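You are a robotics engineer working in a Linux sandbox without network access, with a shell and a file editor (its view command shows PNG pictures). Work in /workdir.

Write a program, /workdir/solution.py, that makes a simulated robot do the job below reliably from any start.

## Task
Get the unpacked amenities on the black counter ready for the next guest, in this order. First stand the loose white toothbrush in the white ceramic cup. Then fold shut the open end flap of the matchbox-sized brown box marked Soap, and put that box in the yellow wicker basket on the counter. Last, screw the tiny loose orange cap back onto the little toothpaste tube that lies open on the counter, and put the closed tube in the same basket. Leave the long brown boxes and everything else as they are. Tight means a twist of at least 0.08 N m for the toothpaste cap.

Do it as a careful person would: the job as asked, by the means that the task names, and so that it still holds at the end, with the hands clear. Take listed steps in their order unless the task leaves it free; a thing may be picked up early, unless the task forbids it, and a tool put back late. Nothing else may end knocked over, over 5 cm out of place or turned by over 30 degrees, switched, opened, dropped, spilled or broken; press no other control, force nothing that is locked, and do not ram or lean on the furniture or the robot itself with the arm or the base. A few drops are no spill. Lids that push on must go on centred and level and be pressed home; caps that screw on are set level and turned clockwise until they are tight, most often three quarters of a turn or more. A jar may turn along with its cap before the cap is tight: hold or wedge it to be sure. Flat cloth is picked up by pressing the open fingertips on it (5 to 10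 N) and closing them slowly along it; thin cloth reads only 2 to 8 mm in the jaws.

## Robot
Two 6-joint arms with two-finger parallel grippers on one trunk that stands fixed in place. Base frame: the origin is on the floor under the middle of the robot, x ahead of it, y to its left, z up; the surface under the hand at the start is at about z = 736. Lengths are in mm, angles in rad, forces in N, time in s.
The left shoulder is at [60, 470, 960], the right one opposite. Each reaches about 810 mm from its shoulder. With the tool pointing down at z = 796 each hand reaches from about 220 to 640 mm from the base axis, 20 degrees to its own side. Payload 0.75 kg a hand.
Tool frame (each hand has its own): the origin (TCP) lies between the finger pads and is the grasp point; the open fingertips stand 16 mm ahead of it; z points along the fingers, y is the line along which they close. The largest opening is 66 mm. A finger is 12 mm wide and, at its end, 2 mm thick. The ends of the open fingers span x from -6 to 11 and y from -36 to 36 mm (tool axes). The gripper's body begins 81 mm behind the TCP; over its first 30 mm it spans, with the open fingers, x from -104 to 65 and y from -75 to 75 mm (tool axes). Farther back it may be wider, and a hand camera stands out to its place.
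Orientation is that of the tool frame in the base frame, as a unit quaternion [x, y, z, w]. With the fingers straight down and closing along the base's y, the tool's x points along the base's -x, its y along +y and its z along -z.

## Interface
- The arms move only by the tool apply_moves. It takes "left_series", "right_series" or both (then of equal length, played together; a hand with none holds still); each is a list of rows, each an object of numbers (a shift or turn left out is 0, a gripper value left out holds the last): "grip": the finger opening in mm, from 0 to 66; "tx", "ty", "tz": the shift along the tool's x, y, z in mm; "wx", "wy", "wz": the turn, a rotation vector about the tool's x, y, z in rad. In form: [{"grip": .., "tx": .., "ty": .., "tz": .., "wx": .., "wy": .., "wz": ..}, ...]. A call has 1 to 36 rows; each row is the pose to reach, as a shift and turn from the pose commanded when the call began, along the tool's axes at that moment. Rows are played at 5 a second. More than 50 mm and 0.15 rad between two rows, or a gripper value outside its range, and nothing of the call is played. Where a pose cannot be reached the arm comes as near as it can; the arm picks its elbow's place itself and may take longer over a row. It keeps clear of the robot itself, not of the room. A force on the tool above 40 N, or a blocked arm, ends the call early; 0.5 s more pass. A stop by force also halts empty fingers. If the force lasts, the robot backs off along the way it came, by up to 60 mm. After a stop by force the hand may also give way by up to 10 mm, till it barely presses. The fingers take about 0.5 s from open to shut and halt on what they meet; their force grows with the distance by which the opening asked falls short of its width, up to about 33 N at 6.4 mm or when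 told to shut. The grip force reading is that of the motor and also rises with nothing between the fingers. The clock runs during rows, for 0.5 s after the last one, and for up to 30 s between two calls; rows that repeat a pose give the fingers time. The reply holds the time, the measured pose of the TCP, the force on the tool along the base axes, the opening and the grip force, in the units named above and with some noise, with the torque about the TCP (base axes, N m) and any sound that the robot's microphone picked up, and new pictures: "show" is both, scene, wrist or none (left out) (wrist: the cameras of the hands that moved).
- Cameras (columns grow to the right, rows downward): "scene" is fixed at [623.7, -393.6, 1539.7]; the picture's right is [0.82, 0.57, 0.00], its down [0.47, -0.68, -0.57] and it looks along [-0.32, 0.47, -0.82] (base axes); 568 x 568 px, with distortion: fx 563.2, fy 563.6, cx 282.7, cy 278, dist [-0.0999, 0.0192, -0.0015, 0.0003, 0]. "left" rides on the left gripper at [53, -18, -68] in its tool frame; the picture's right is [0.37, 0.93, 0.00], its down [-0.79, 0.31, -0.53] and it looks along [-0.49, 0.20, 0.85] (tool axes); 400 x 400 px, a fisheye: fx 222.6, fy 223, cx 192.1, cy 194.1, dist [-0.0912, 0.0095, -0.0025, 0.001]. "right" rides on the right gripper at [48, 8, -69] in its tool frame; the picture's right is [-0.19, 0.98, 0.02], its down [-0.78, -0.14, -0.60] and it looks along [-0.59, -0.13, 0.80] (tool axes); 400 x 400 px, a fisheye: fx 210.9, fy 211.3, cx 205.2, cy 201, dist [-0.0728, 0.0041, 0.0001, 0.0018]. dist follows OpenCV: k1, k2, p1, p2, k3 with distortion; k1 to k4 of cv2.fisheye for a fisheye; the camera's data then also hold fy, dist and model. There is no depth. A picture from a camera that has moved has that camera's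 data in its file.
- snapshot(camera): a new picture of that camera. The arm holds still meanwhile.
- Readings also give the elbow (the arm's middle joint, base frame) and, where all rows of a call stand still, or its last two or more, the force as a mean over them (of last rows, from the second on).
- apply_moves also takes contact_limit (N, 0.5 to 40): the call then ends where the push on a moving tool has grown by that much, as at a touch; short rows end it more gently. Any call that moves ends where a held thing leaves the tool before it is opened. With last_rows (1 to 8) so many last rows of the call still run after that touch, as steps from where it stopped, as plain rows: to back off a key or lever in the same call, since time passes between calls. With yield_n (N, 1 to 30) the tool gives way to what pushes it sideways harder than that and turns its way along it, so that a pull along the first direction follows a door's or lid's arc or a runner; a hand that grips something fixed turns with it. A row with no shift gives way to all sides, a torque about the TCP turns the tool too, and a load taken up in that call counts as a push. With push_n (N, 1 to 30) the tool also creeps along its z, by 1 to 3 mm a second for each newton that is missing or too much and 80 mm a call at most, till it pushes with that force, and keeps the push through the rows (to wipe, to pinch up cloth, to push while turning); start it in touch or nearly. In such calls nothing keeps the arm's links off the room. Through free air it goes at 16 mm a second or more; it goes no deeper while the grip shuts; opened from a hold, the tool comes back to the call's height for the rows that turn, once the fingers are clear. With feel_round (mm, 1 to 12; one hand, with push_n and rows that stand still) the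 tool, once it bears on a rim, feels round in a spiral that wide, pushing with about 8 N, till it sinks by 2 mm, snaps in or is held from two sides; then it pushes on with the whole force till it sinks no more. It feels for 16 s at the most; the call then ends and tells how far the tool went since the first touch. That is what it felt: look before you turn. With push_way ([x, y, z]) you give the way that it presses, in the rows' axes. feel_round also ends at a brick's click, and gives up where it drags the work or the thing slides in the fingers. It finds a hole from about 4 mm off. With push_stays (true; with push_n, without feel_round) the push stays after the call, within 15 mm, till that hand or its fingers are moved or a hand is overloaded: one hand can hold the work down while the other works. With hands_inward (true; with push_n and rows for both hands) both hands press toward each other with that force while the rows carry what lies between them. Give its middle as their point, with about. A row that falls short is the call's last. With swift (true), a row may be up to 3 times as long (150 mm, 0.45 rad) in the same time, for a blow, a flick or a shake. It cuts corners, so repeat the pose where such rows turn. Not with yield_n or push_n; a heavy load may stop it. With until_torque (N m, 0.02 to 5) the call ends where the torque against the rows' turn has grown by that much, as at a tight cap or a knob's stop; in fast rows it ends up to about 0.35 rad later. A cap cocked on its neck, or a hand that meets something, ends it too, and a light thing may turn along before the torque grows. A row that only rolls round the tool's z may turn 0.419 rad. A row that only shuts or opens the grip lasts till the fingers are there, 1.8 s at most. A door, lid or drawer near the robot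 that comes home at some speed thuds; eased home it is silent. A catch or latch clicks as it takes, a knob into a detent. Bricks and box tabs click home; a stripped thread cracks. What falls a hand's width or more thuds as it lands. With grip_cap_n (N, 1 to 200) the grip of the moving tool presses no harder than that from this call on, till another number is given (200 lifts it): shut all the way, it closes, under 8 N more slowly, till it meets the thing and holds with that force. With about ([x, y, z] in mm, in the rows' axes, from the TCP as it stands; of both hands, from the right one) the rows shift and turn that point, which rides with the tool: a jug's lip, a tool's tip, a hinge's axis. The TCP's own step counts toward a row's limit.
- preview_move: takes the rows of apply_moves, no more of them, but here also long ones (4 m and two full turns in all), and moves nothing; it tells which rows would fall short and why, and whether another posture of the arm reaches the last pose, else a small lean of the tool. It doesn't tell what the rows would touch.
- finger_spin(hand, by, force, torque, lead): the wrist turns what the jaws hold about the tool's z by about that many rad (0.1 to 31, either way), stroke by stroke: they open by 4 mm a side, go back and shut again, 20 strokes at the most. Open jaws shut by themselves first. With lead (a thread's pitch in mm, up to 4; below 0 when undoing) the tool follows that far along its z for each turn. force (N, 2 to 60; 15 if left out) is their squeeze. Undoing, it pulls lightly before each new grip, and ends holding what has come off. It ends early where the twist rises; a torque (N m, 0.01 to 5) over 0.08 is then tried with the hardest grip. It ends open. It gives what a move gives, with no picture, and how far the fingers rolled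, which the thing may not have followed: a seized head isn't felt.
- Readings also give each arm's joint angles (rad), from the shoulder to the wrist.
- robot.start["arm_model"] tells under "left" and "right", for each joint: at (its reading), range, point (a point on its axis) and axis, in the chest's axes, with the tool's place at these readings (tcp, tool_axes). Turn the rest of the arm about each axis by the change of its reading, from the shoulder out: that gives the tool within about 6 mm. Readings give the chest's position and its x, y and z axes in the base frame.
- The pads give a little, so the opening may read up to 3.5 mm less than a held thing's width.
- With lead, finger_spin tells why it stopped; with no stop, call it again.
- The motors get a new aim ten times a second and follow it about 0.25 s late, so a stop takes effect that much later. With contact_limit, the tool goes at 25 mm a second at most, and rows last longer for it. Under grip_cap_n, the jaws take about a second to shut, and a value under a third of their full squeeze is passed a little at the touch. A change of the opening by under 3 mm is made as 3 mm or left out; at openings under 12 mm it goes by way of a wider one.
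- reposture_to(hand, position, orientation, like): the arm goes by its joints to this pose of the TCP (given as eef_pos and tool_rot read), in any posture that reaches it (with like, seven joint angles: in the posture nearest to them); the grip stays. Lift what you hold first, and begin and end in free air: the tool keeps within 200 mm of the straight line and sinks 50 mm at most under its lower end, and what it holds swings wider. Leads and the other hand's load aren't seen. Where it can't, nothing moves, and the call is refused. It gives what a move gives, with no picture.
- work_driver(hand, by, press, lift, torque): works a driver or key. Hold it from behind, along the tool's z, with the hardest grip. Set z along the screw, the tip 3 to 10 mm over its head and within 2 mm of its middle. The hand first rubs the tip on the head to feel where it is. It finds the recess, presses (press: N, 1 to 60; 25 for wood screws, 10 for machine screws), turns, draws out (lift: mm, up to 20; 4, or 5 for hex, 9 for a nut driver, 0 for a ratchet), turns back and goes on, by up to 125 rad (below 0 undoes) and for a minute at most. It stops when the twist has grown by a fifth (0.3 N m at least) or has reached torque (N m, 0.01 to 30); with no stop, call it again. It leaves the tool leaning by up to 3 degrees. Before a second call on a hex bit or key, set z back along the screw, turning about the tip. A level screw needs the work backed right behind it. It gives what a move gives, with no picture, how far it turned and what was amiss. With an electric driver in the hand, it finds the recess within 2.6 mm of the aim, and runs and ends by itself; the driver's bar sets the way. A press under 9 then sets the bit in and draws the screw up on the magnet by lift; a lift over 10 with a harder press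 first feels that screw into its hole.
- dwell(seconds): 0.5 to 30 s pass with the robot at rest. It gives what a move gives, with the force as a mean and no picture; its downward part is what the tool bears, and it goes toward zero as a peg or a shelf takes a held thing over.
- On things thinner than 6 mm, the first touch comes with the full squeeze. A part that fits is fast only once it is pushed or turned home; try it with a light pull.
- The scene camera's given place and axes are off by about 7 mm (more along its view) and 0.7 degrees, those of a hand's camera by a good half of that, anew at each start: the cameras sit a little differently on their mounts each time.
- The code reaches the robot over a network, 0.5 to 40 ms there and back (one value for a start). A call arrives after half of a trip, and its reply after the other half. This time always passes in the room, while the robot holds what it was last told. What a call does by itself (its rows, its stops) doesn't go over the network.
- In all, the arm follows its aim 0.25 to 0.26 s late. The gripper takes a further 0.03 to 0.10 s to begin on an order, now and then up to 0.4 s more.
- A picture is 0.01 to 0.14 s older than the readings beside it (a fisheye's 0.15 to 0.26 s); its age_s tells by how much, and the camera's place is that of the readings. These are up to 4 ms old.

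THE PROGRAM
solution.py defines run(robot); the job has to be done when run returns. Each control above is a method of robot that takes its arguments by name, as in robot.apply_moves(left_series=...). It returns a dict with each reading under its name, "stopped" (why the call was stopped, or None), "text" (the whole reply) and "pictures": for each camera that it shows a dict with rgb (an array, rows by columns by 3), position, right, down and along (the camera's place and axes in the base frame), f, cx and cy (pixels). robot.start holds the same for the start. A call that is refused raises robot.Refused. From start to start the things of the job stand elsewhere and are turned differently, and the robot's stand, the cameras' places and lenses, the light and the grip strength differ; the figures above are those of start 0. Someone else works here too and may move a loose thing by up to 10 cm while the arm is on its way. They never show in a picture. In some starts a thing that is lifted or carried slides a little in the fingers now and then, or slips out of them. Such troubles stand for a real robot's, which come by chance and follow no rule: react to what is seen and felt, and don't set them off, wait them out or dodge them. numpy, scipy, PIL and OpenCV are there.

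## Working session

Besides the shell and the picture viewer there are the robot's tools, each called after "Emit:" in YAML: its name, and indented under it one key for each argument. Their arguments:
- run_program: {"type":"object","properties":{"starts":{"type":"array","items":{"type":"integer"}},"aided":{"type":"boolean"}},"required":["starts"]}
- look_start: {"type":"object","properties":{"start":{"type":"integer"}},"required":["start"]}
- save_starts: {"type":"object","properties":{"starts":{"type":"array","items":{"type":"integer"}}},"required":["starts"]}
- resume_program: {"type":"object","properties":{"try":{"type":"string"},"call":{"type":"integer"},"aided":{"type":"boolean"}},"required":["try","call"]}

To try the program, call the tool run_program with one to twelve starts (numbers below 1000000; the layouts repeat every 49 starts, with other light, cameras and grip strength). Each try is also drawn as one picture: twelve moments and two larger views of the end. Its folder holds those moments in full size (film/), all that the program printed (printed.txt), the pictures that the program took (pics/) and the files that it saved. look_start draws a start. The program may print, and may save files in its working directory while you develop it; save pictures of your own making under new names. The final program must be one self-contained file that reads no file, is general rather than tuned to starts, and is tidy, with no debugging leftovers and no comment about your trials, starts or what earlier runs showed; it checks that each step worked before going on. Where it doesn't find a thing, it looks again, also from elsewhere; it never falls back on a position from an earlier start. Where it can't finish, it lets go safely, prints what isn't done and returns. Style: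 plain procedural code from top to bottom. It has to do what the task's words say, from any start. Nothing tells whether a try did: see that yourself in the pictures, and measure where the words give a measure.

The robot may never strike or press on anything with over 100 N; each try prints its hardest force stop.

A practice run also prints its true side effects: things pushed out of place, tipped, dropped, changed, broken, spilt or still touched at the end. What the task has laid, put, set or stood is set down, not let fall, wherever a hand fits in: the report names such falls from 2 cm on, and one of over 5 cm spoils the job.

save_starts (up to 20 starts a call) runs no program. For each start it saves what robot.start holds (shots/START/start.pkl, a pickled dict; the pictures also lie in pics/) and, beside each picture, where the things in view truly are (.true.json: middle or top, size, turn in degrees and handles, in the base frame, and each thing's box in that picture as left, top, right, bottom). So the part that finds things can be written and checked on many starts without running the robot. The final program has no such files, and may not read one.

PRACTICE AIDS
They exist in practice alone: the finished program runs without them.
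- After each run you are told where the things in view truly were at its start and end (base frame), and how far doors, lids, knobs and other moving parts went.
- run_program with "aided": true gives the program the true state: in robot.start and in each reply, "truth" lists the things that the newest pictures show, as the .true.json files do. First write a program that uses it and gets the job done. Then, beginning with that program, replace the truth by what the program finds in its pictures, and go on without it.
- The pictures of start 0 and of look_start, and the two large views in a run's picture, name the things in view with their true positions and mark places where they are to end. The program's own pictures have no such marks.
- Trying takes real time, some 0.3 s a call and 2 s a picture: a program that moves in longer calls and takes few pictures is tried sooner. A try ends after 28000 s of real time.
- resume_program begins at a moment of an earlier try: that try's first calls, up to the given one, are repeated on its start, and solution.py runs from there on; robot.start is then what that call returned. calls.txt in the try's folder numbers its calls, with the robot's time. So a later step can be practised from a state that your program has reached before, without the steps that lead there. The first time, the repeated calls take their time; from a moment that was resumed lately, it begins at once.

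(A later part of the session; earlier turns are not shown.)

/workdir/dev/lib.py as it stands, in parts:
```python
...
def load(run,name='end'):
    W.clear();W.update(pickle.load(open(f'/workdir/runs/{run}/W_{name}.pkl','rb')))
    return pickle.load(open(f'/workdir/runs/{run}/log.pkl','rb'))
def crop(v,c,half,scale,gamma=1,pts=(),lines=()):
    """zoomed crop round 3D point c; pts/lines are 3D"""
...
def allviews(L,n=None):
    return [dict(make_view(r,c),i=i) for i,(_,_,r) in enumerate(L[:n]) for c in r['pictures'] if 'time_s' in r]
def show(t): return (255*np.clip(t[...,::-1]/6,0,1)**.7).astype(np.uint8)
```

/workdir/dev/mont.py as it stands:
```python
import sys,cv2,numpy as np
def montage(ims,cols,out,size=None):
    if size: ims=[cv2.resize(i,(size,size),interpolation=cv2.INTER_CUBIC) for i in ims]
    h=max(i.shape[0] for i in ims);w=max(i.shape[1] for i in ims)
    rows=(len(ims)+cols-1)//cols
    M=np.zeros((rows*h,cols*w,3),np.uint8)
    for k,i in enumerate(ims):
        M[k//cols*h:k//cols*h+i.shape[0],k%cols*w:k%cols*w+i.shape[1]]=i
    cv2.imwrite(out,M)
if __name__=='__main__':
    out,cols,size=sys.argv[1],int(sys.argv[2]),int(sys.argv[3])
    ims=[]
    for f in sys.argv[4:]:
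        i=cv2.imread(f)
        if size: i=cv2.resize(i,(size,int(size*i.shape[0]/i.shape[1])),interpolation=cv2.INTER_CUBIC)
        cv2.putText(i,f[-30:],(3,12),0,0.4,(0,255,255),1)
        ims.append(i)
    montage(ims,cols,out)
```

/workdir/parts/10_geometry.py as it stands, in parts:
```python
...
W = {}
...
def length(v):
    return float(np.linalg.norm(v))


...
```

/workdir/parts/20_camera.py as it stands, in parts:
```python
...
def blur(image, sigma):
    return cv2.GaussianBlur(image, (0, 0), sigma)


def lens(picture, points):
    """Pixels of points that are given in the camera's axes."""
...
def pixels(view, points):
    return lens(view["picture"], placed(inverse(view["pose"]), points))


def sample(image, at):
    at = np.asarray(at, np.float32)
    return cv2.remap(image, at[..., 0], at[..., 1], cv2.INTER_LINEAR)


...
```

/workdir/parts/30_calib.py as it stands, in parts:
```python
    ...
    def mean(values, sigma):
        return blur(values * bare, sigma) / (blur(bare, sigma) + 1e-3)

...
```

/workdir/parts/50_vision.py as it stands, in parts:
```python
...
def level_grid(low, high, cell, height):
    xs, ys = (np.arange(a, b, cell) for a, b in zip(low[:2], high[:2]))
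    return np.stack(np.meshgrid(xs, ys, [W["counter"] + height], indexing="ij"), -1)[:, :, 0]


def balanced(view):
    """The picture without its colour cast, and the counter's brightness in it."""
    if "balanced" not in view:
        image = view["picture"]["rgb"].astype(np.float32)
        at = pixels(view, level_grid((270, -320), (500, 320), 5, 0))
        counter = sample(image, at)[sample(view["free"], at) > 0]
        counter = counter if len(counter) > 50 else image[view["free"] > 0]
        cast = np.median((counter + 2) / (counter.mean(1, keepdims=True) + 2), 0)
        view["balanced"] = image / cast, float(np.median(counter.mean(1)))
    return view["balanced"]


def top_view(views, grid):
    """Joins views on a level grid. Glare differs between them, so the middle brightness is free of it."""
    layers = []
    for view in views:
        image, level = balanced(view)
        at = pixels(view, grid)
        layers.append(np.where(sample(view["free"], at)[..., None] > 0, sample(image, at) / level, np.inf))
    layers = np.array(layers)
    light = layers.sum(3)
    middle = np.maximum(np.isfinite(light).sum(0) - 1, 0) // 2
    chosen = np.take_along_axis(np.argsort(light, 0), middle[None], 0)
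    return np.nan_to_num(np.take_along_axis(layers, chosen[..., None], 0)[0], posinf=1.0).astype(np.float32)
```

View /tmp/m.png

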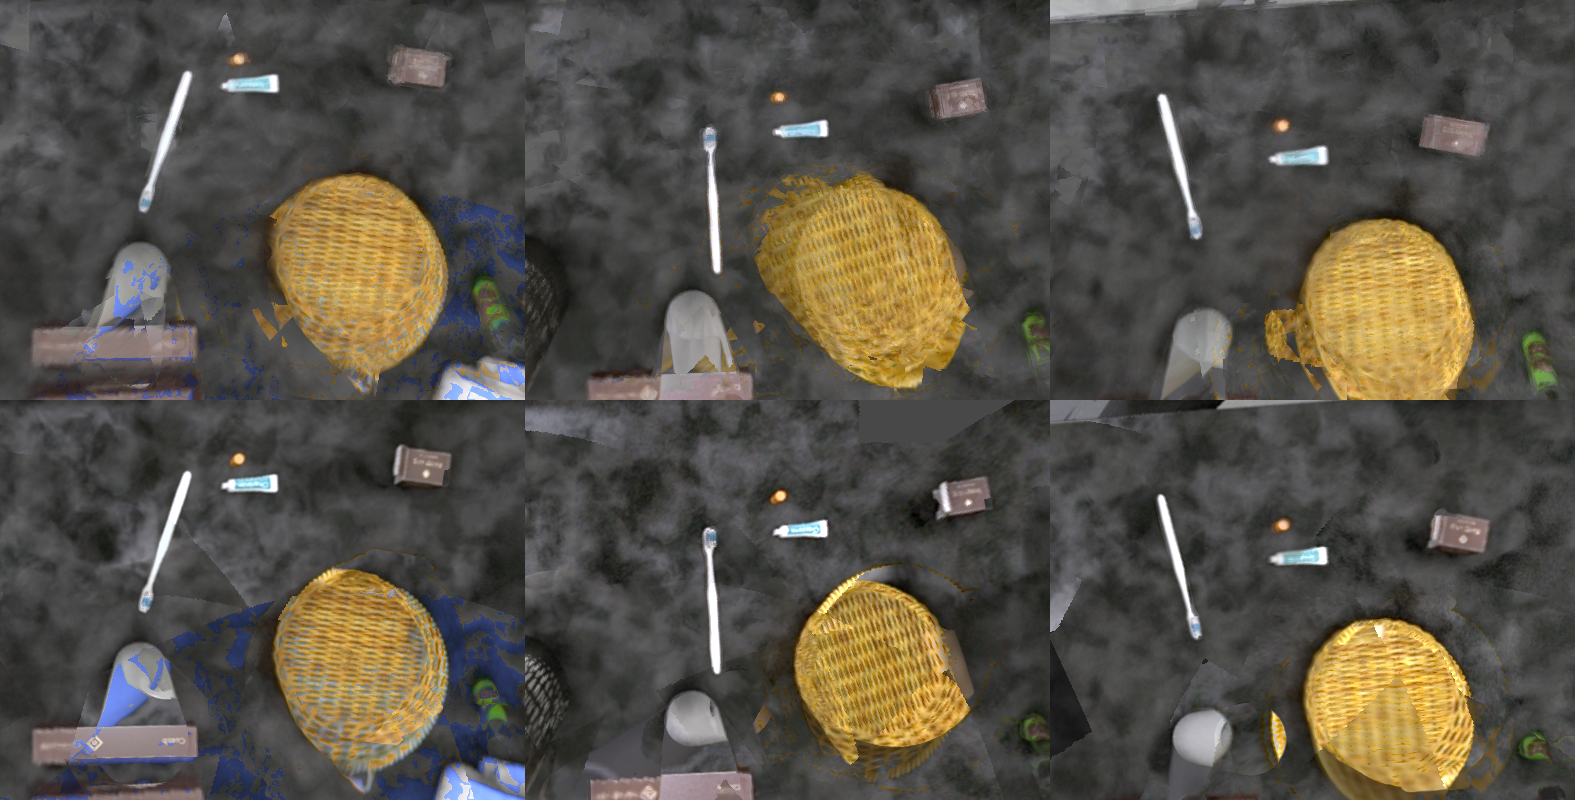

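```bash
cd /workdir && python3 - <<'E'
exec(open('/workdir/dev/lib.py').read())
L=load('005_start0','cal')
for c in ('scene','left','right'):
  o=[]
  for v in W['views']:
    if v['camera']!=c:continue
    k=sample(blur(v['picture']['rgb'].astype(np.float32),2),lens(v['picture'],v['rays'])[None])[0]
    o.append('%.2f/%.2f/%d'%(np.median(k[:,0]/k[:,1]),np.median(k[:,2]/k[:,1]),np.median(k)))
  print(c,*o)
s=open('parts/50_vision.py').read()
i=s.index('def balanced');j=s.index('def top_view')
s=s[:i]+'''def colour_cast(camera):
    """The colour in which a camera shows the neutral counter."""
    colours = np.concatenate([sample(blur(view["picture"]["rgb"].astype(np.float32), 2), lens(view["picture"], view["rays"])[None])[0]
                              for view in W["views"] if view["camera"] == camera] or [np.ones((1, 3))])
    return np.median((colours + 1) / (colours.mean(1, keepdims=True) + 1), 0).astype(np.float32)


def balanced(view):
    """The picture without its colour cast, and the counter's brightness in it."""
    if "balanced" not in view:
        image = view["picture"]["rgb"].astype(np.float32) / colour_cast(view["camera"])
        at = pixels(view, level_grid((250, -400), (680, 400), 5, 0))
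        counter = sample(image.mean(2), at)[sample(view["free"], at) > 0]
        view["balanced"] = image, float(np.clip(np.percentile(np.append(counter, 30), 35), 10, 80))
    return view["balanced"]


'''+s[j:]
open('parts/50_vision.py','w').write(s);exec(s)
L=load('006_start2','cal');V=allviews(L,9);z=W['counter']
def near(c,n=4): 
    U=[v for v in V if sample(v['free'],pixels(v,np.array([[[c[0]+a,c[1]+b,z+7] for a in(-20,20) for b in(-30,30)]]))).all()]
    return sorted(U,key=lambda v:length((v['pose'][:3,3]-[*c,z])*[2,2,1]))[:n]
def pic(c,hx,hy,cell,h,n,gain=1):
    im=show(gain*top_view(near(c,n),level_grid((c[0]-hx,c[1]-hy),(c[0]+hx,c[1]+hy),cell,h)))
    k=int(round(10/cell));im[::k,::k]=(0,0,255);return im
ims=[pic((420,-35),50,50,.2,7,1,.6),pic((400,150),50,50,.2,16,1),pic((440,-175),100,100,.4,7,3,.6)]
v=[v for v in V if v['i']==4 and v['camera']=='right'][0]
circ=lambda c,r:[(c[0]+r*np.cos(a),c[1]+r*np.sin(a),z+c[2]) for a in np.linspace(0,6.283,30)]
ims.append(crop(v,(645,-149,z+50),50,5,.7,circ((646,-148.5,100),36)+circ((646,-148.5,0),30)))
ims.append(crop(V[0],(645,-149,z+50),62.5,4,.7,circ((646,-148.5,100),36)+circ((646,-148.5,0),30)))
ims.append(crop(V[0],(596,70,z+30),100,2.5,.7,circ((597,70.5,48),103)+circ((597,70.5,0),85)))
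montage(ims,3,'/tmp/m.png')
E
```

```text
scene 0.98/0.86/28
left 0.99/0.85/25 0.99/0.84/27 0.99/0.85/29 0.99/0.85/27 1.00/0.84/27 0.99/0.85/27 0.99/0.86/37 0.99/0.84/24 0.99/0.85/29
right 1.05/0.93/33 1.05/0.95/49 1.05/0.93/33 1.05/0.94/35 1.06/0.92/26 1.06/0.93/39 1.05/0.93/41 1.05/0.93/31 1.05/0.94/32
```

View /tmp/m.png

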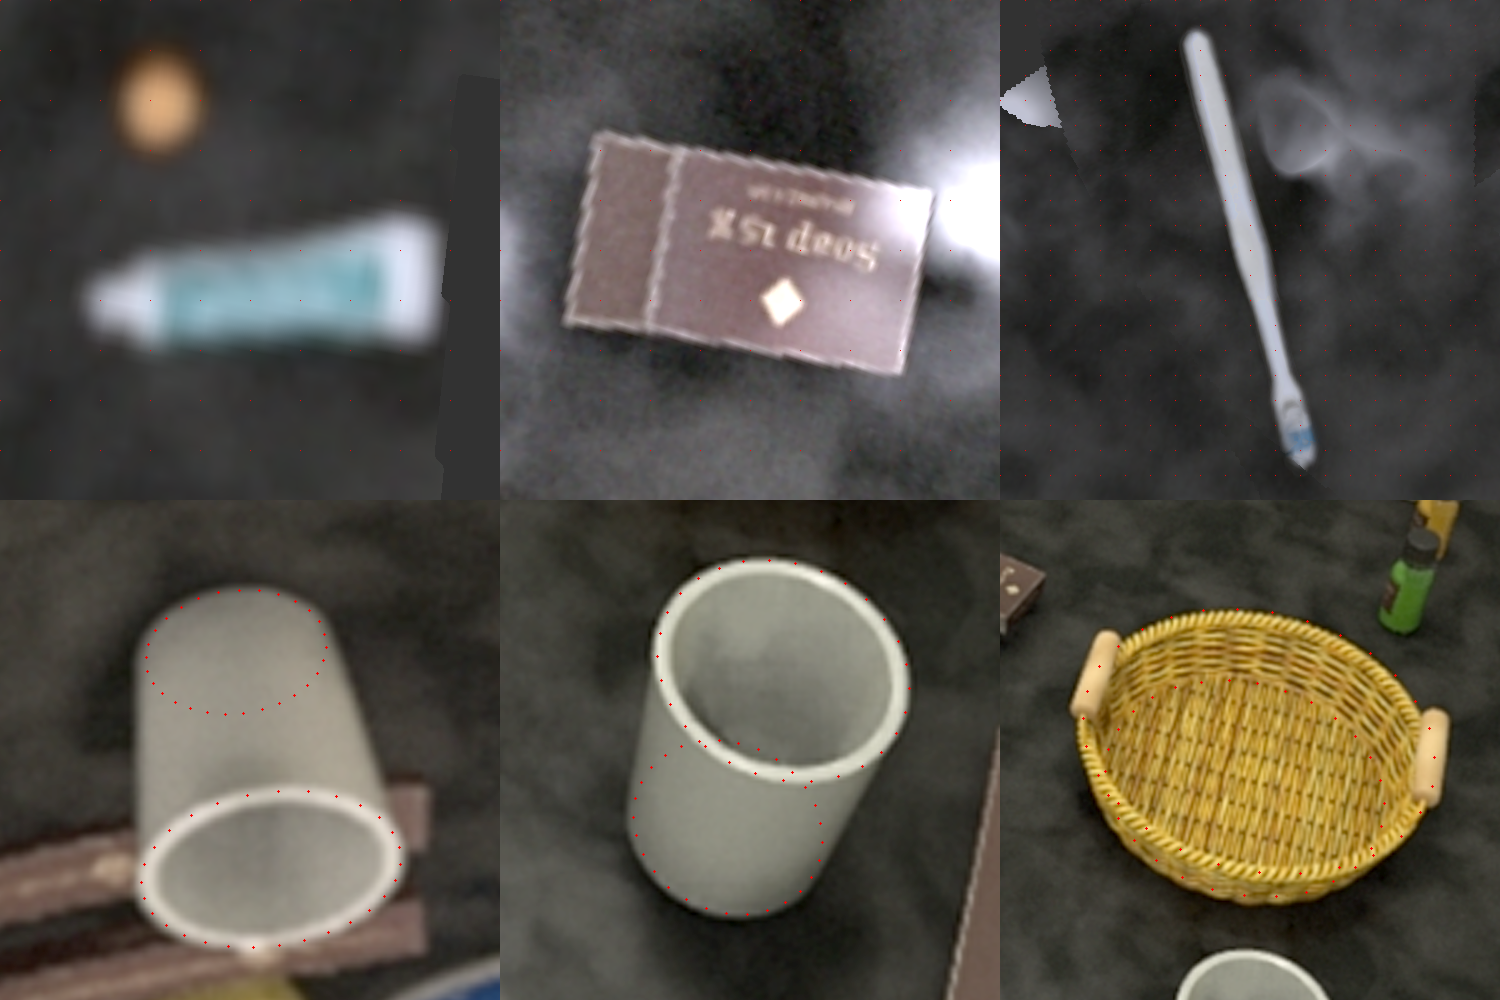

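```bash
cd /workdir && cat build.sh && cat parts/10_geometry.py && cat parts/20_camera.py
```

```text
#!/bin/bash
# usage: build.sh experiment.py  -> dev build of solution.py
cd /workdir; cat parts/[1-8]*.py "$@" dev/hook.py > solution.py; python3 -m py_compile solution.py
import itertools

import cv2
import numpy as np
from scipy.optimize import least_squares
from scipy.spatial.transform import Rotation

HANDS = ("left", "right")
OTHER = {"left": "right", "right": "left"}
SIDE = {"left": 1.0, "right": -1.0}
JOINTS = [0, 1, 3, 4, 5, 6]
EX, EY, EZ = np.eye(3)
TIP = 16.0

W = {}


class Trouble(Exception):
    """A step did not work out."""


# ---------------------------------------------------------------- geometry

def unit(v):
    v = np.asarray(v, float)
    return v / (np.linalg.norm(v, axis=-1, keepdims=True) + 1e-12)


def length(v):
    return float(np.linalg.norm(v))


def turn(vector):
    return cv2.Rodrigues(np.array(vector, float))[0]


def turn_of(matrix):
    return Rotation.from_matrix(matrix).as_rotvec()


def heading(angle):
    return np.array([np.cos(angle), np.sin(angle), 0.0])


def frame(position=(0, 0, 0), axes=np.eye(3)):
    pose = np.eye(4)
    pose[:3, :3], pose[:3, 3] = axes, position
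    return pose


def inverse(pose):
    return frame(-pose[:3, :3].T @ pose[:3, 3], pose[:3, :3].T)


def placed(pose, points):
    return np.asarray(points, float) @ pose[:3, :3].T + pose[:3, 3]


def shifted(pose, shift):
    return frame(pose[:3, 3] + shift, pose[:3, :3])


def nudged(pose, change):
    """The pose shifted by change[:3] and turned in place by change[3:] degrees."""
    return frame(pose[:3, 3] + change[:3], turn(np.radians(change[3:6])) @ pose[:3, :3])


def pointing_down(yaw, pitch=0.0, lean=0.0):
    """Tool axes with -x along the heading yaw and the fingers swung toward it by pitch."""
    return turn(EZ * yaw) @ turn(EX * lean) @ turn(-EY * pitch) @ np.diag([-1.0, 1.0, -1.0])


# -------------------------------------------------------------- kinematics

def chain(arm, angles):
    pose = np.eye(4)
    for axis, point, angle in zip(arm["axes"], arm["points"], angles):
        spin = turn(axis * angle)
        pose = pose @ frame(point - spin @ point, spin)
    return pose


def read_arm(start, hand):
    """The arm's joint axes and tool pose with all joints at zero."""
    model = start["arm_model"][hand]
    chest = EZ * start["chest position"][2]
    given = {"axes": unit(np.array(model["axis"])[JOINTS]), "points": np.array(model["point"])[JOINTS] + chest}
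    back = -np.array(model["at"])[JOINTS]
    links = [chain(given, back[:k]) for k in range(7)]
    tool = frame(model["tcp"] + chest, turn(turn_of(np.array(model["tool_axes"]).T)))
    return {"axes": np.array([links[k][:3, :3] @ given["axes"][k] for k in range(6)]),
            "points": np.array([placed(links[k], given["points"][k]) for k in range(6)]),
            "tool": links[6] @ tool, "range": np.array(model["range"])[JOINTS]}


def forward(hand, angles):
    return chain(W["arm"][hand], angles) @ W["arm"][hand]["tool"]


def angle_about(axis, a, b):
    return np.arctan2(axis @ np.cross(a, b), a @ b - (axis @ a) * (axis @ b))


def backward(hand, pose):
    """Joint angles for a pose as the motors read it (elbow up, wrist bent down), or None."""
    arm = W["arm"][hand]
    axes, (_, shoulder, elbow, _, wrist, _) = arm["axes"], arm["points"]
    aim = pose
    for _ in range(2):
        whole = aim @ inverse(arm["tool"])
        reach = placed(whole, wrist) - shoulder
        upper, fore = elbow - shoulder, wrist - elbow
        bend = (reach @ reach - upper @ upper - fore @ fore) / (2 * length(upper) * length(fore))
        if abs(bend) >= 1:
            return None
        q = np.zeros(6)
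        q[0] = angle_about(axes[0], np.cross(axes[1], EZ), reach)
        q[2] = np.arccos(bend) - angle_about(axes[2], upper, fore)
        q[1] = angle_about(axes[1], upper + turn(axes[2] * q[2]) @ fore, turn(-axes[0] * q[0]) @ reach)
        basis = np.column_stack([axes[3], axes[4], np.cross(axes[3], axes[4])])
        rest = basis.T @ chain(arm, q[:3])[:3, :3].T @ whole[:3, :3] @ basis
        q[3] = np.arctan2(rest[1, 0], -rest[2, 0])
        q[4] = np.arccos(np.clip(rest[0, 0], -1, 1))
        q[5] = np.arctan2(rest[0, 1], rest[0, 2]) * np.sign(axes[3] @ axes[5])
        aim = pose @ inverse(forward(hand, q)) @ aim
    return q


def true_pose(hand, angles, errors=None):
    """Where the tool really is at these joint readings, by the calibrated errors."""
    errors = W["errors"][hand] if errors is None else errors
    return stand(hand, errors) @ forward(hand, angles + np.radians(errors[:6]))


def stand(hand, errors):
    shoulder = frame(W["arm"][hand]["points"][1])
    return nudged(shoulder, errors[12:18]) @ inverse(shoulder)


def angles_for(hand, pose):
    """The joint readings at which the tool really has this pose, or None."""
    errors = W["errors"][hand]
    q = backward(hand, inverse(stand(hand, errors)) @ pose)
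    return None if q is None else q - np.radians(errors[:6])


def read_pose(reply, hand):
    return frame(reply[hand + "_eef_pos"], Rotation.from_quat(reply[hand + "_tool_rot"]).as_matrix())


def read_angles(reply, hand):
    """The joint readings, refined by the finer reading of the tool's position."""
    q = np.array(reply[hand + "_joint angles"])[JOINTS]
    position = forward(hand, q)[:3, 3]
    slopes = np.array([(forward(hand, q + step)[:3, 3] - position) * 1e4 for step in np.eye(6) * 1e-4]).T
    return q + np.linalg.pinv(slopes) @ (reply[hand + "_eef_pos"] - position)


# ----------------------------------------------------------------- cameras

def blur(image, sigma):
    return cv2.GaussianBlur(image, (0, 0), sigma)


def lens(picture, points):
    """Pixels of points that are given in the camera's axes."""
    k = picture["dist"]
    x, y, z = points[..., 0], points[..., 1], points[..., 2]
    if picture["model"] == "fisheye":
        across = np.hypot(x, y) + 1e-9
        angle = np.arctan2(across, z)
        a2 = np.minimum(angle * angle, 2.0)
        scale = angle * (1 + a2 * (k[0] + a2 * (k[1] + a2 * (k[2] + a2 * k[3])))) / across
        u, v = x * scale, y * scale
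    else:
        x, y = x / np.maximum(z, 1e-3), y / np.maximum(z, 1e-3)
        r2 = np.minimum(x * x + y * y, 1.0)
        scale = 1 + r2 * (k[0] + r2 * (k[1] + r2 * k[4]))
        u = x * scale + 2 * k[2] * x * y + k[3] * (r2 + 2 * x * x)
        v = y * scale + k[2] * (r2 + 2 * y * y) + 2 * k[3] * x * y
    return np.stack([u * picture["f"] + picture["cx"], v * picture["fy"] + picture["cy"]], -1)


def pixels(view, points):
    return lens(view["picture"], placed(inverse(view["pose"]), points))


def sample(image, at):
    at = np.asarray(at, np.float32)
    return cv2.remap(image, at[..., 0], at[..., 1], cv2.INTER_LINEAR)


def on_level(pose, rays, height):
    """Where rays in a camera's axes meet a level plane."""
    ways = rays @ pose[:3, :3].T
    return pose[:3, 3] + ways * ((height - pose[2, 3]) / ways[..., 2:])


def finger_hulls(opening):
    sections = (((-8, 14), (-5, 8), 20), ((-22, 24), (-5, 40), -38), ((-22, 28), (-5, 40), -70))
    return [np.array([(x, side * (opening / 2 + y), z) for xs, ys, z in sections for x in xs for y in ys])
            for side in (-1, 1)]


def block(xs, ys, zs):
    return np.array(list(itertools.product(xs, ys, zs)), float)


def arm_hulls(reply, hand):
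    """Convex pieces that cover an arm and its hand."""
    pose = true_pose(hand, read_angles(reply, hand))
    hulls = finger_hulls(reply[hand + "_opening"])
    hulls += [block((-35, 35), (-78, 78), (-75, -125)), block((-110, 72), (-35, 35), (-55, -140))]
    joints = [W["arm"][hand]["points"][1], reply[hand + "_elbow"], placed(pose, -200 * EZ), placed(pose, -120 * EZ)]
    cube = block(*[(-42, 42)] * 3)
    return [placed(pose, hull) for hull in hulls] + [np.vstack([cube + a, cube + b]) for a, b in zip(joints, joints[1:])]


def blank_out(view, mask, hull):
    ahead = placed(inverse(view["pose"]), hull)
    ahead = ahead[ahead[:, 2] > 0]
    if len(ahead) > 2:
        cv2.fillConvexPoly(mask, cv2.convexHull(lens(view["picture"], ahead).astype(np.int32)), 0)


def camera_pose(view, errors=None):
    errors = W["errors"][view["camera"]] if errors is None else errors
    if view["camera"] == "scene":
        return nudged(view["given"], errors)
    return true_pose(view["camera"], view["angles"], errors) @ nudged(view["mount"], errors[6:12])


def make_view(reply, camera):
    """A picture with its camera's pose and a mask of the pixels that the robot does not hide."""
    picture = reply["pictures"][camera]
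    axes = np.array([picture["right"], picture["down"], picture["along"]]).T
    view = {"camera": camera, "picture": picture, "given": frame(picture["position"], turn(turn_of(axes)))}
    free = np.ones(picture["rgb"].shape[:2], np.uint8)
    if camera in HANDS:
        view["angles"] = read_angles(reply, camera)
        view["mount"] = inverse(forward(camera, view["angles"])) @ view["given"]
        radius = lens(picture, np.array([0.82, 0.0, 0.57]))[0] - picture["cx"]
        free = cv2.circle(0 * free, (int(picture["cx"]), int(picture["cy"])), int(radius), 1, -1)
    view["pose"] = camera_pose(view)
    for hand in HANDS:
        for hull in arm_hulls(reply, hand)[:2 if hand == camera else None]:
            blank_out(view, free, hull)
    view["free"] = np.pad(free[2:-2, 2:-2], 2)
    return view
```

```bash
cd /workdir && cat parts/30_calib.py && cat parts/40_motion.py && cat parts/50_vision.py
```

```text
# ------------------------------- calibration on the counter's marble pattern

CELL = 1.5
GRID = np.stack(np.meshgrid(np.arange(180, 740, CELL), np.arange(-460, 460, CELL), indexing="ij"), -1)
ARM_SPREAD = np.array([1.5, 0.5, 0.5, 3, 3, 3, 4, 4, 5, 0.4, 0.4, 0.4, 1.5, 1.5, 1.5, 0.2, 0.2, 0.01])
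SCENE_SPREAD = np.array([8, 8, 8, 0.6, 0.6, 0.6])


def pattern(view):
    """The bare counter's pattern as seen from straight above, and how well each cell is seen."""
    ground = np.dstack([GRID, np.full(GRID.shape[:2], W["counter"])])
    at = pixels(view, ground)
    colour = sample(view["picture"]["rgb"].astype(np.float32), at)
    away = np.linalg.norm(ground - view["pose"][:3, 3], axis=2)
    above = view["pose"][2, 3] - W["counter"]
    coarse = away * away / above / view["picture"]["f"]
    bare = (sample(view["free"], at) > 0) & (coarse < 5) & (above > 0.3 * away)
    if bare.sum() < 100:
        return np.zeros(bare.shape, np.float32), np.zeros(bare.shape, np.float32)
    grey, soft = colour.mean(2), blur(colour, 1.0)
    tint = np.log((soft[..., 0] + 10) / (soft[..., 2] + 10))
    things = (grey > 2.6 * np.median(grey[bare]) + 10) | (np.abs(tint - np.median(tint[bare])) > 0.16)
    bare = (bare & (cv2.dilate(things.astype(np.uint8), np.ones((7, 7))) == 0)).astype(np.float32)

    def mean(values, sigma):
        return blur(values * bare, sigma) / (blur(bare, sigma) + 1e-3)

    shade = np.log(grey + 8)
    spots = mean(shade, 1.1) - mean(shade, 5)
    return spots * bare / (np.sqrt(mean(spots * spots, 6)) + 0.004), (bare / (1 + coarse ** 2)).astype(np.float32)


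def mosaic(views):
    patterns = [pattern(view) for view in views]
    weight = sum(seen for _, seen in patterns)
    return sum(spots * seen for spots, seen in patterns) / (weight + 1e-6), weight


def match_patches(view, chart, reach):
    """Finds patches of the chart in the view: their cell numbers and their rays in the camera's axes."""
    half = 16
    spots, seen = pattern(view)
    spots = np.pad(spots, reach)
    full = [cv2.blur((weight > 0.01).astype(np.float32), (2 * half + 1,) * 2) > 0.7 for weight in (seen, chart[1])]
    cells, places = [], []
    for i, j in itertools.product(*(range(half, n - half, half) for n in seen.shape)):
        if not (full[0][i, j] and full[1][i, j]):
            continue
        score = cv2.matchTemplate(spots[i - half:i + half + 1 + 2 * reach, j - half:j + half + 1 + 2 * reach],
                                  chart[0][i - half:i + half + 1, j - half:j + half + 1], cv2.TM_CCORR_NORMED)
        _, best, _, (b, a) = cv2.minMaxLoc(score)
        if best > 0.35 and 0 < min(a, b) and max(a, b) < 2 * reach:
            before, after = score[[a - 1, a], [b, b - 1]], score[[a + 1, a], [b, b + 1]]
            shift = np.array([a, b]) - reach + (after - before) / (2 * (2 * best - after - before) + 1e-9)
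            cells.append(i * GRID.shape[1] + j)
            places.append([*(GRID[i, j] + shift * CELL), W["counter"]])
    return np.array(cells, int), placed(inverse(view["pose"]), np.reshape(places, (-1, 3)))


def register(view, chart, reaches):
    """Moves the view's pose until its pattern lies on the chart, and keeps the matches that agree."""
    first, change = view["pose"], np.zeros(6)
    view["cells"] = np.zeros(0, int)
    for reach in reaches:
        cells, rays = match_patches(view, chart, reach)
        goals = GRID.reshape(-1, 2)[cells]

        def misses(x):
            return on_level(nudged(first, x), rays, W["counter"])[:, :2] - goals

        agree = np.ones(len(cells), bool)
        if reach > 10 and len(cells) >= 10:
            agree = cv2.estimateAffine2D(misses(change) + goals, goals, ransacReprojThreshold=4, maxIters=5000)[1].ravel() > 0
        if agree.sum() < 10:
            view["pose"] = first
            return False
        change = least_squares(lambda x: np.append(misses(x)[agree], x / [20, 20, 20, 5, 5, 5]), change,
                               loss="soft_l1", f_scale=0.7, max_nfev=15).x
        view["pose"] = nudged(first, change)
    agree = np.linalg.norm(misses(change), axis=1) < 1.8
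    if agree.sum() < max(12, 0.5 * len(agree)):
        view["pose"] = first
        return False
    view["cells"], view["rays"] = cells[agree], rays[agree]
    return True


def adjust(views):
    """Fits joint offsets, camera mounts and the counter's height so that all views agree."""
    views = [view for view in views if len(view["cells"])]
    _, spot, count = np.unique(np.concatenate([view["cells"] for view in views]), return_inverse=True, return_counts=True)
    spread = np.concatenate([ARM_SPREAD, ARM_SPREAD, SCENE_SPREAD])

    def split(x):
        return dict(zip(("left", "right", "scene"), np.split(x[1:], [len(ARM_SPREAD), 2 * len(ARM_SPREAD)])))

    def misses(x):
        errors = split(x)
        hits = np.concatenate([on_level(camera_pose(view, errors[view["camera"]]), view["rays"], x[0]) for view in views])
        apart = [hits[:, k] - (np.bincount(spot, hits[:, k]) / count)[spot] for k in (0, 1)]
        return np.concatenate([apart[0] / 3, apart[1] / 3, x[1:] / spread])

    guess = np.concatenate([[W["counter"]], W["errors"]["left"], W["errors"]["right"], W["errors"]["scene"]])
    fit = least_squares(misses, guess, x_scale=np.append(5, spread), max_nfev=12)
    W["counter"], W["errors"] = float(fit.x[0]), split(fit.x)
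    return 3 * float(np.std(fit.fun[:-len(spread)]))


def calibrate(views):
    """Calibrates from the scene picture (the first view) and pictures of both hands."""
    known = views[:1]
    for reaches in ((36, 8, 4), (14, 4), (4,)):
        chart = mosaic(known)
        known = [view for view in views if register(view, chart, reaches)]
        scatter = adjust(known)
        for view in views:
            view["pose"] = camera_pose(view)
    W["views"], W["chart"] = known, mosaic(known)
    return scatter


# ------------------------------------------------------------------ motion

STICTION = np.array([2.5, 18.0, 8.0, 2.0, 3.5, 2.5]) / 1000
ROW_KEYS = ("tx", "ty", "tz", "wx", "wy", "wz")


def angles(hand):
    return read_angles(W["reply"], hand)


def tool(hand):
    return true_pose(hand, angles(hand))


def opening(hand):
    return W["reply"][hand + "_opening"]


def row_to(start, pose, grip):
    step = inverse(start) @ pose
    row = dict(zip(ROW_KEYS, map(float, [*step[:3, 3], *turn_of(step[:3, :3])])))
    if grip is not None:
        row["grip"] = float(grip)
    return row


def play(paths, grips=None, show="none", **options):
    """Sends the motors through lists of poses, one per hand, and returns the reason of a stop."""
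    count = max(map(len, paths.values()))
    paths = {hand: list(path) + [path[-1]] * (count - len(path)) for hand, path in paths.items()}
    for first in range(0, count, 20):
        rows = {hand + "_series": [row_to(W["aim"][hand], pose, (grips or {}).get(hand)) for pose in path[first:first + 20]]
                for hand, path in paths.items()}
        reply = W["reply"] = W["robot"].apply_moves(show=show if first + 20 >= count else "none", **rows, **options)
        W["heard"] += str(reply.get("sound", ""))
        for hand, path in paths.items():
            W["aim"][hand] = read_pose(reply, hand) if reply["stopped"] else path[first:first + 20][-1]
        if reply["stopped"]:
            return reply["stopped"]
    return None


def follow(routes, grips=None, rest=2, free=True, **options):
    """Leads the joints through lists of angles, ahead of them by as much as their friction holds back."""
    paths, before = {}, {hand: angles(hand) for hand in routes}
    ways = {}
    for hand, route in routes.items():
        way, last, paths[hand] = np.zeros(6), before[hand], []
        for q in route:
            way = np.clip(way + (q - last) / 0.0015, -1, 1)
            paths[hand].append(forward(hand, q + W["sag"][hand] + STICTION * way))
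            last = q
        paths[hand] += paths[hand][-1:] * rest
        ways[hand] = way
    stop = play(paths, grips, **options)
    if free and not stop:
        for hand, route in routes.items():
            ahead = route[-1] + W["sag"][hand] + STICTION * ways[hand] - angles(hand)
            slid = (np.abs(angles(hand) - before[hand]) > 0.003) & (np.abs(ways[hand]) == 1)
            W["sag"][hand] = np.where(slid, ahead - STICTION * ways[hand],
                                      np.clip(W["sag"][hand], ahead - STICTION, ahead + STICTION)).clip(-0.03, 0.03)
    return stop


def small_steps(poses, step):
    return all(length(a[:3, 3] - b[:3, 3]) <= step and length(turn_of(a[:3, :3].T @ b[:3, :3])) <= 0.1
               for a, b in zip(poses, poses[1:]))


def swing_route(hand, goal, step=28):
    """Angles on the way to a pose, joint by joint."""
    start, end = angles(hand), angles_for(hand, goal)
    if end is None:
        raise Trouble("a pose is out of the %s arm's reach" % hand)
    for count in itertools.count(1):
        route = np.linspace(start, end, count + 1)
        if small_steps([forward(hand, q) for q in route], step):
            return list(route[1:])


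def line_route(hand, corners, step=12):
    """Angles on straight lines through poses."""
    route, start = [], tool(hand)
    for goal in corners:
        shift, spin = goal[:3, 3] - start[:3, 3], turn_of(goal[:3, :3] @ start[:3, :3].T)
        count = int(max(length(shift) / step, length(spin) / 0.09)) + 1
        route += [angles_for(hand, frame(start[:3, 3] + shift * k / count, turn(spin * k / count) @ start[:3, :3]))
                  for k in range(1, count + 1)]
        start = goal
    if any(q is None for q in route) or np.abs(np.diff([angles(hand)] + route, axis=0)).max() > 0.6:
        raise Trouble("a path is out of the %s arm's reach" % hand)
    return route


def check(stop):
    if stop:
        raise Trouble(stop)


def swing(goals, grips=None, **options):
    check(follow({hand: swing_route(hand, goal) for hand, goal in goals.items()}, grips, **options))


def slide(hand, *corners, step=12, grip=None, **options):
    check(follow({hand: line_route(hand, corners, step)}, {hand: grip}, **options))


def settle(hand, goal, within=0.8):
    """Corrects the pose in free air until the readings show that it is reached."""
    for _ in range(5):
        now = tool(hand)
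        if length(now[:3, 3] - goal[:3, 3]) < within and length(turn_of(now[:3, :3].T @ goal[:3, :3])) < 0.012 * within:
            return
        check(follow({hand: [angles_for(hand, goal)]}, rest=1))


def set_grip(hand, width, force=200):
    check(play({hand: [W["aim"][hand]] * 3}, {hand: width}, grip_cap_n=force))


def look(camera):
    hand = "right" if camera == "scene" else camera
    check(play({hand: [W["aim"][hand]]}, show="scene" if camera == "scene" else "wrist"))
    return make_view(W["reply"], camera)


TOUR = ((380, 140, 130, -80, 0, 0), (440, 210, 220, -25, 0, 10), (330, 150, 190, 0, 0, -15), (480, 150, 260, 10, 35, 0),
        (430, 150, 140, 35, 0, 0), (350, 280, 120, 70, 0, 20), (380, 150, 110, 130, 0, 0), (400, 180, 180, 175, -20, 0))


def tour_pose(hand, x, y, height, yaw, pitch, lean):
    side = SIDE[hand]
    return frame((x, side * y, W["counter"] + height), pointing_down(*np.radians([-side * yaw, pitch, -side * lean])))


def tour(stops):
    """Takes both hands through mirrored poses and returns their pictures."""
    views = []
    for stop in stops:
        swing({hand: tour_pose(hand, *stop) for hand in HANDS}, {hand: 66 for hand in HANDS}, rest=4, show="wrist")
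        views += [make_view(W["reply"], hand) for hand in HANDS]
    return views


def begin(robot):
    start = robot.start
    W.clear()
    W.update(robot=robot, reply=start, counter=736.0, heard="",
             arm={hand: read_arm(start, hand) for hand in HANDS},
             aim={hand: read_pose(start, hand) for hand in HANDS},
             sag={hand: np.array([0, -0.008, 0, 0, 0, 0]) for hand in HANDS},
             errors={"left": 0 * ARM_SPREAD, "right": 0 * ARM_SPREAD, "scene": 0 * SCENE_SPREAD})


# ----------------------------------------------------------- finding things

def level_grid(low, high, cell, height):
    xs, ys = (np.arange(a, b, cell) for a, b in zip(low[:2], high[:2]))
    return np.stack(np.meshgrid(xs, ys, [W["counter"] + height], indexing="ij"), -1)[:, :, 0]


def colour_cast(camera):
    """The colour in which a camera shows the neutral counter."""
    colours = np.concatenate([sample(blur(view["picture"]["rgb"].astype(np.float32), 2), lens(view["picture"], view["rays"])[None])[0]
                              for view in W["views"] if view["camera"] == camera] or [np.ones((1, 3))])
    return np.median((colours + 1) / (colours.mean(1, keepdims=True) + 1), 0).astype(np.float32)


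def balanced(view):
    """The picture without its colour cast, and the counter's brightness in it."""
    if "balanced" not in view:
        image = view["picture"]["rgb"].astype(np.float32) / colour_cast(view["camera"])
        at = pixels(view, level_grid((250, -400), (680, 400), 5, 0))
        counter = sample(image.mean(2), at)[sample(view["free"], at) > 0]
        view["balanced"] = image, float(np.clip(np.percentile(np.append(counter, 30), 35), 10, 80))
    return view["balanced"]


def top_view(views, grid):
    """Joins views on a level grid. Glare differs between them, so the middle brightness is free of it."""
    layers = []
    for view in views:
        image, level = balanced(view)
        at = pixels(view, grid)
        layers.append(np.where(sample(view["free"], at)[..., None] > 0, sample(image, at) / level, np.inf))
    layers = np.array(layers)
    light = layers.sum(3)
    middle = np.maximum(np.isfinite(light).sum(0) - 1, 0) // 2
    chosen = np.take_along_axis(np.argsort(light, 0), middle[None], 0)
    return np.nan_to_num(np.take_along_axis(layers, chosen[..., None], 0)[0], posinf=1.0).astype(np.float32)
```

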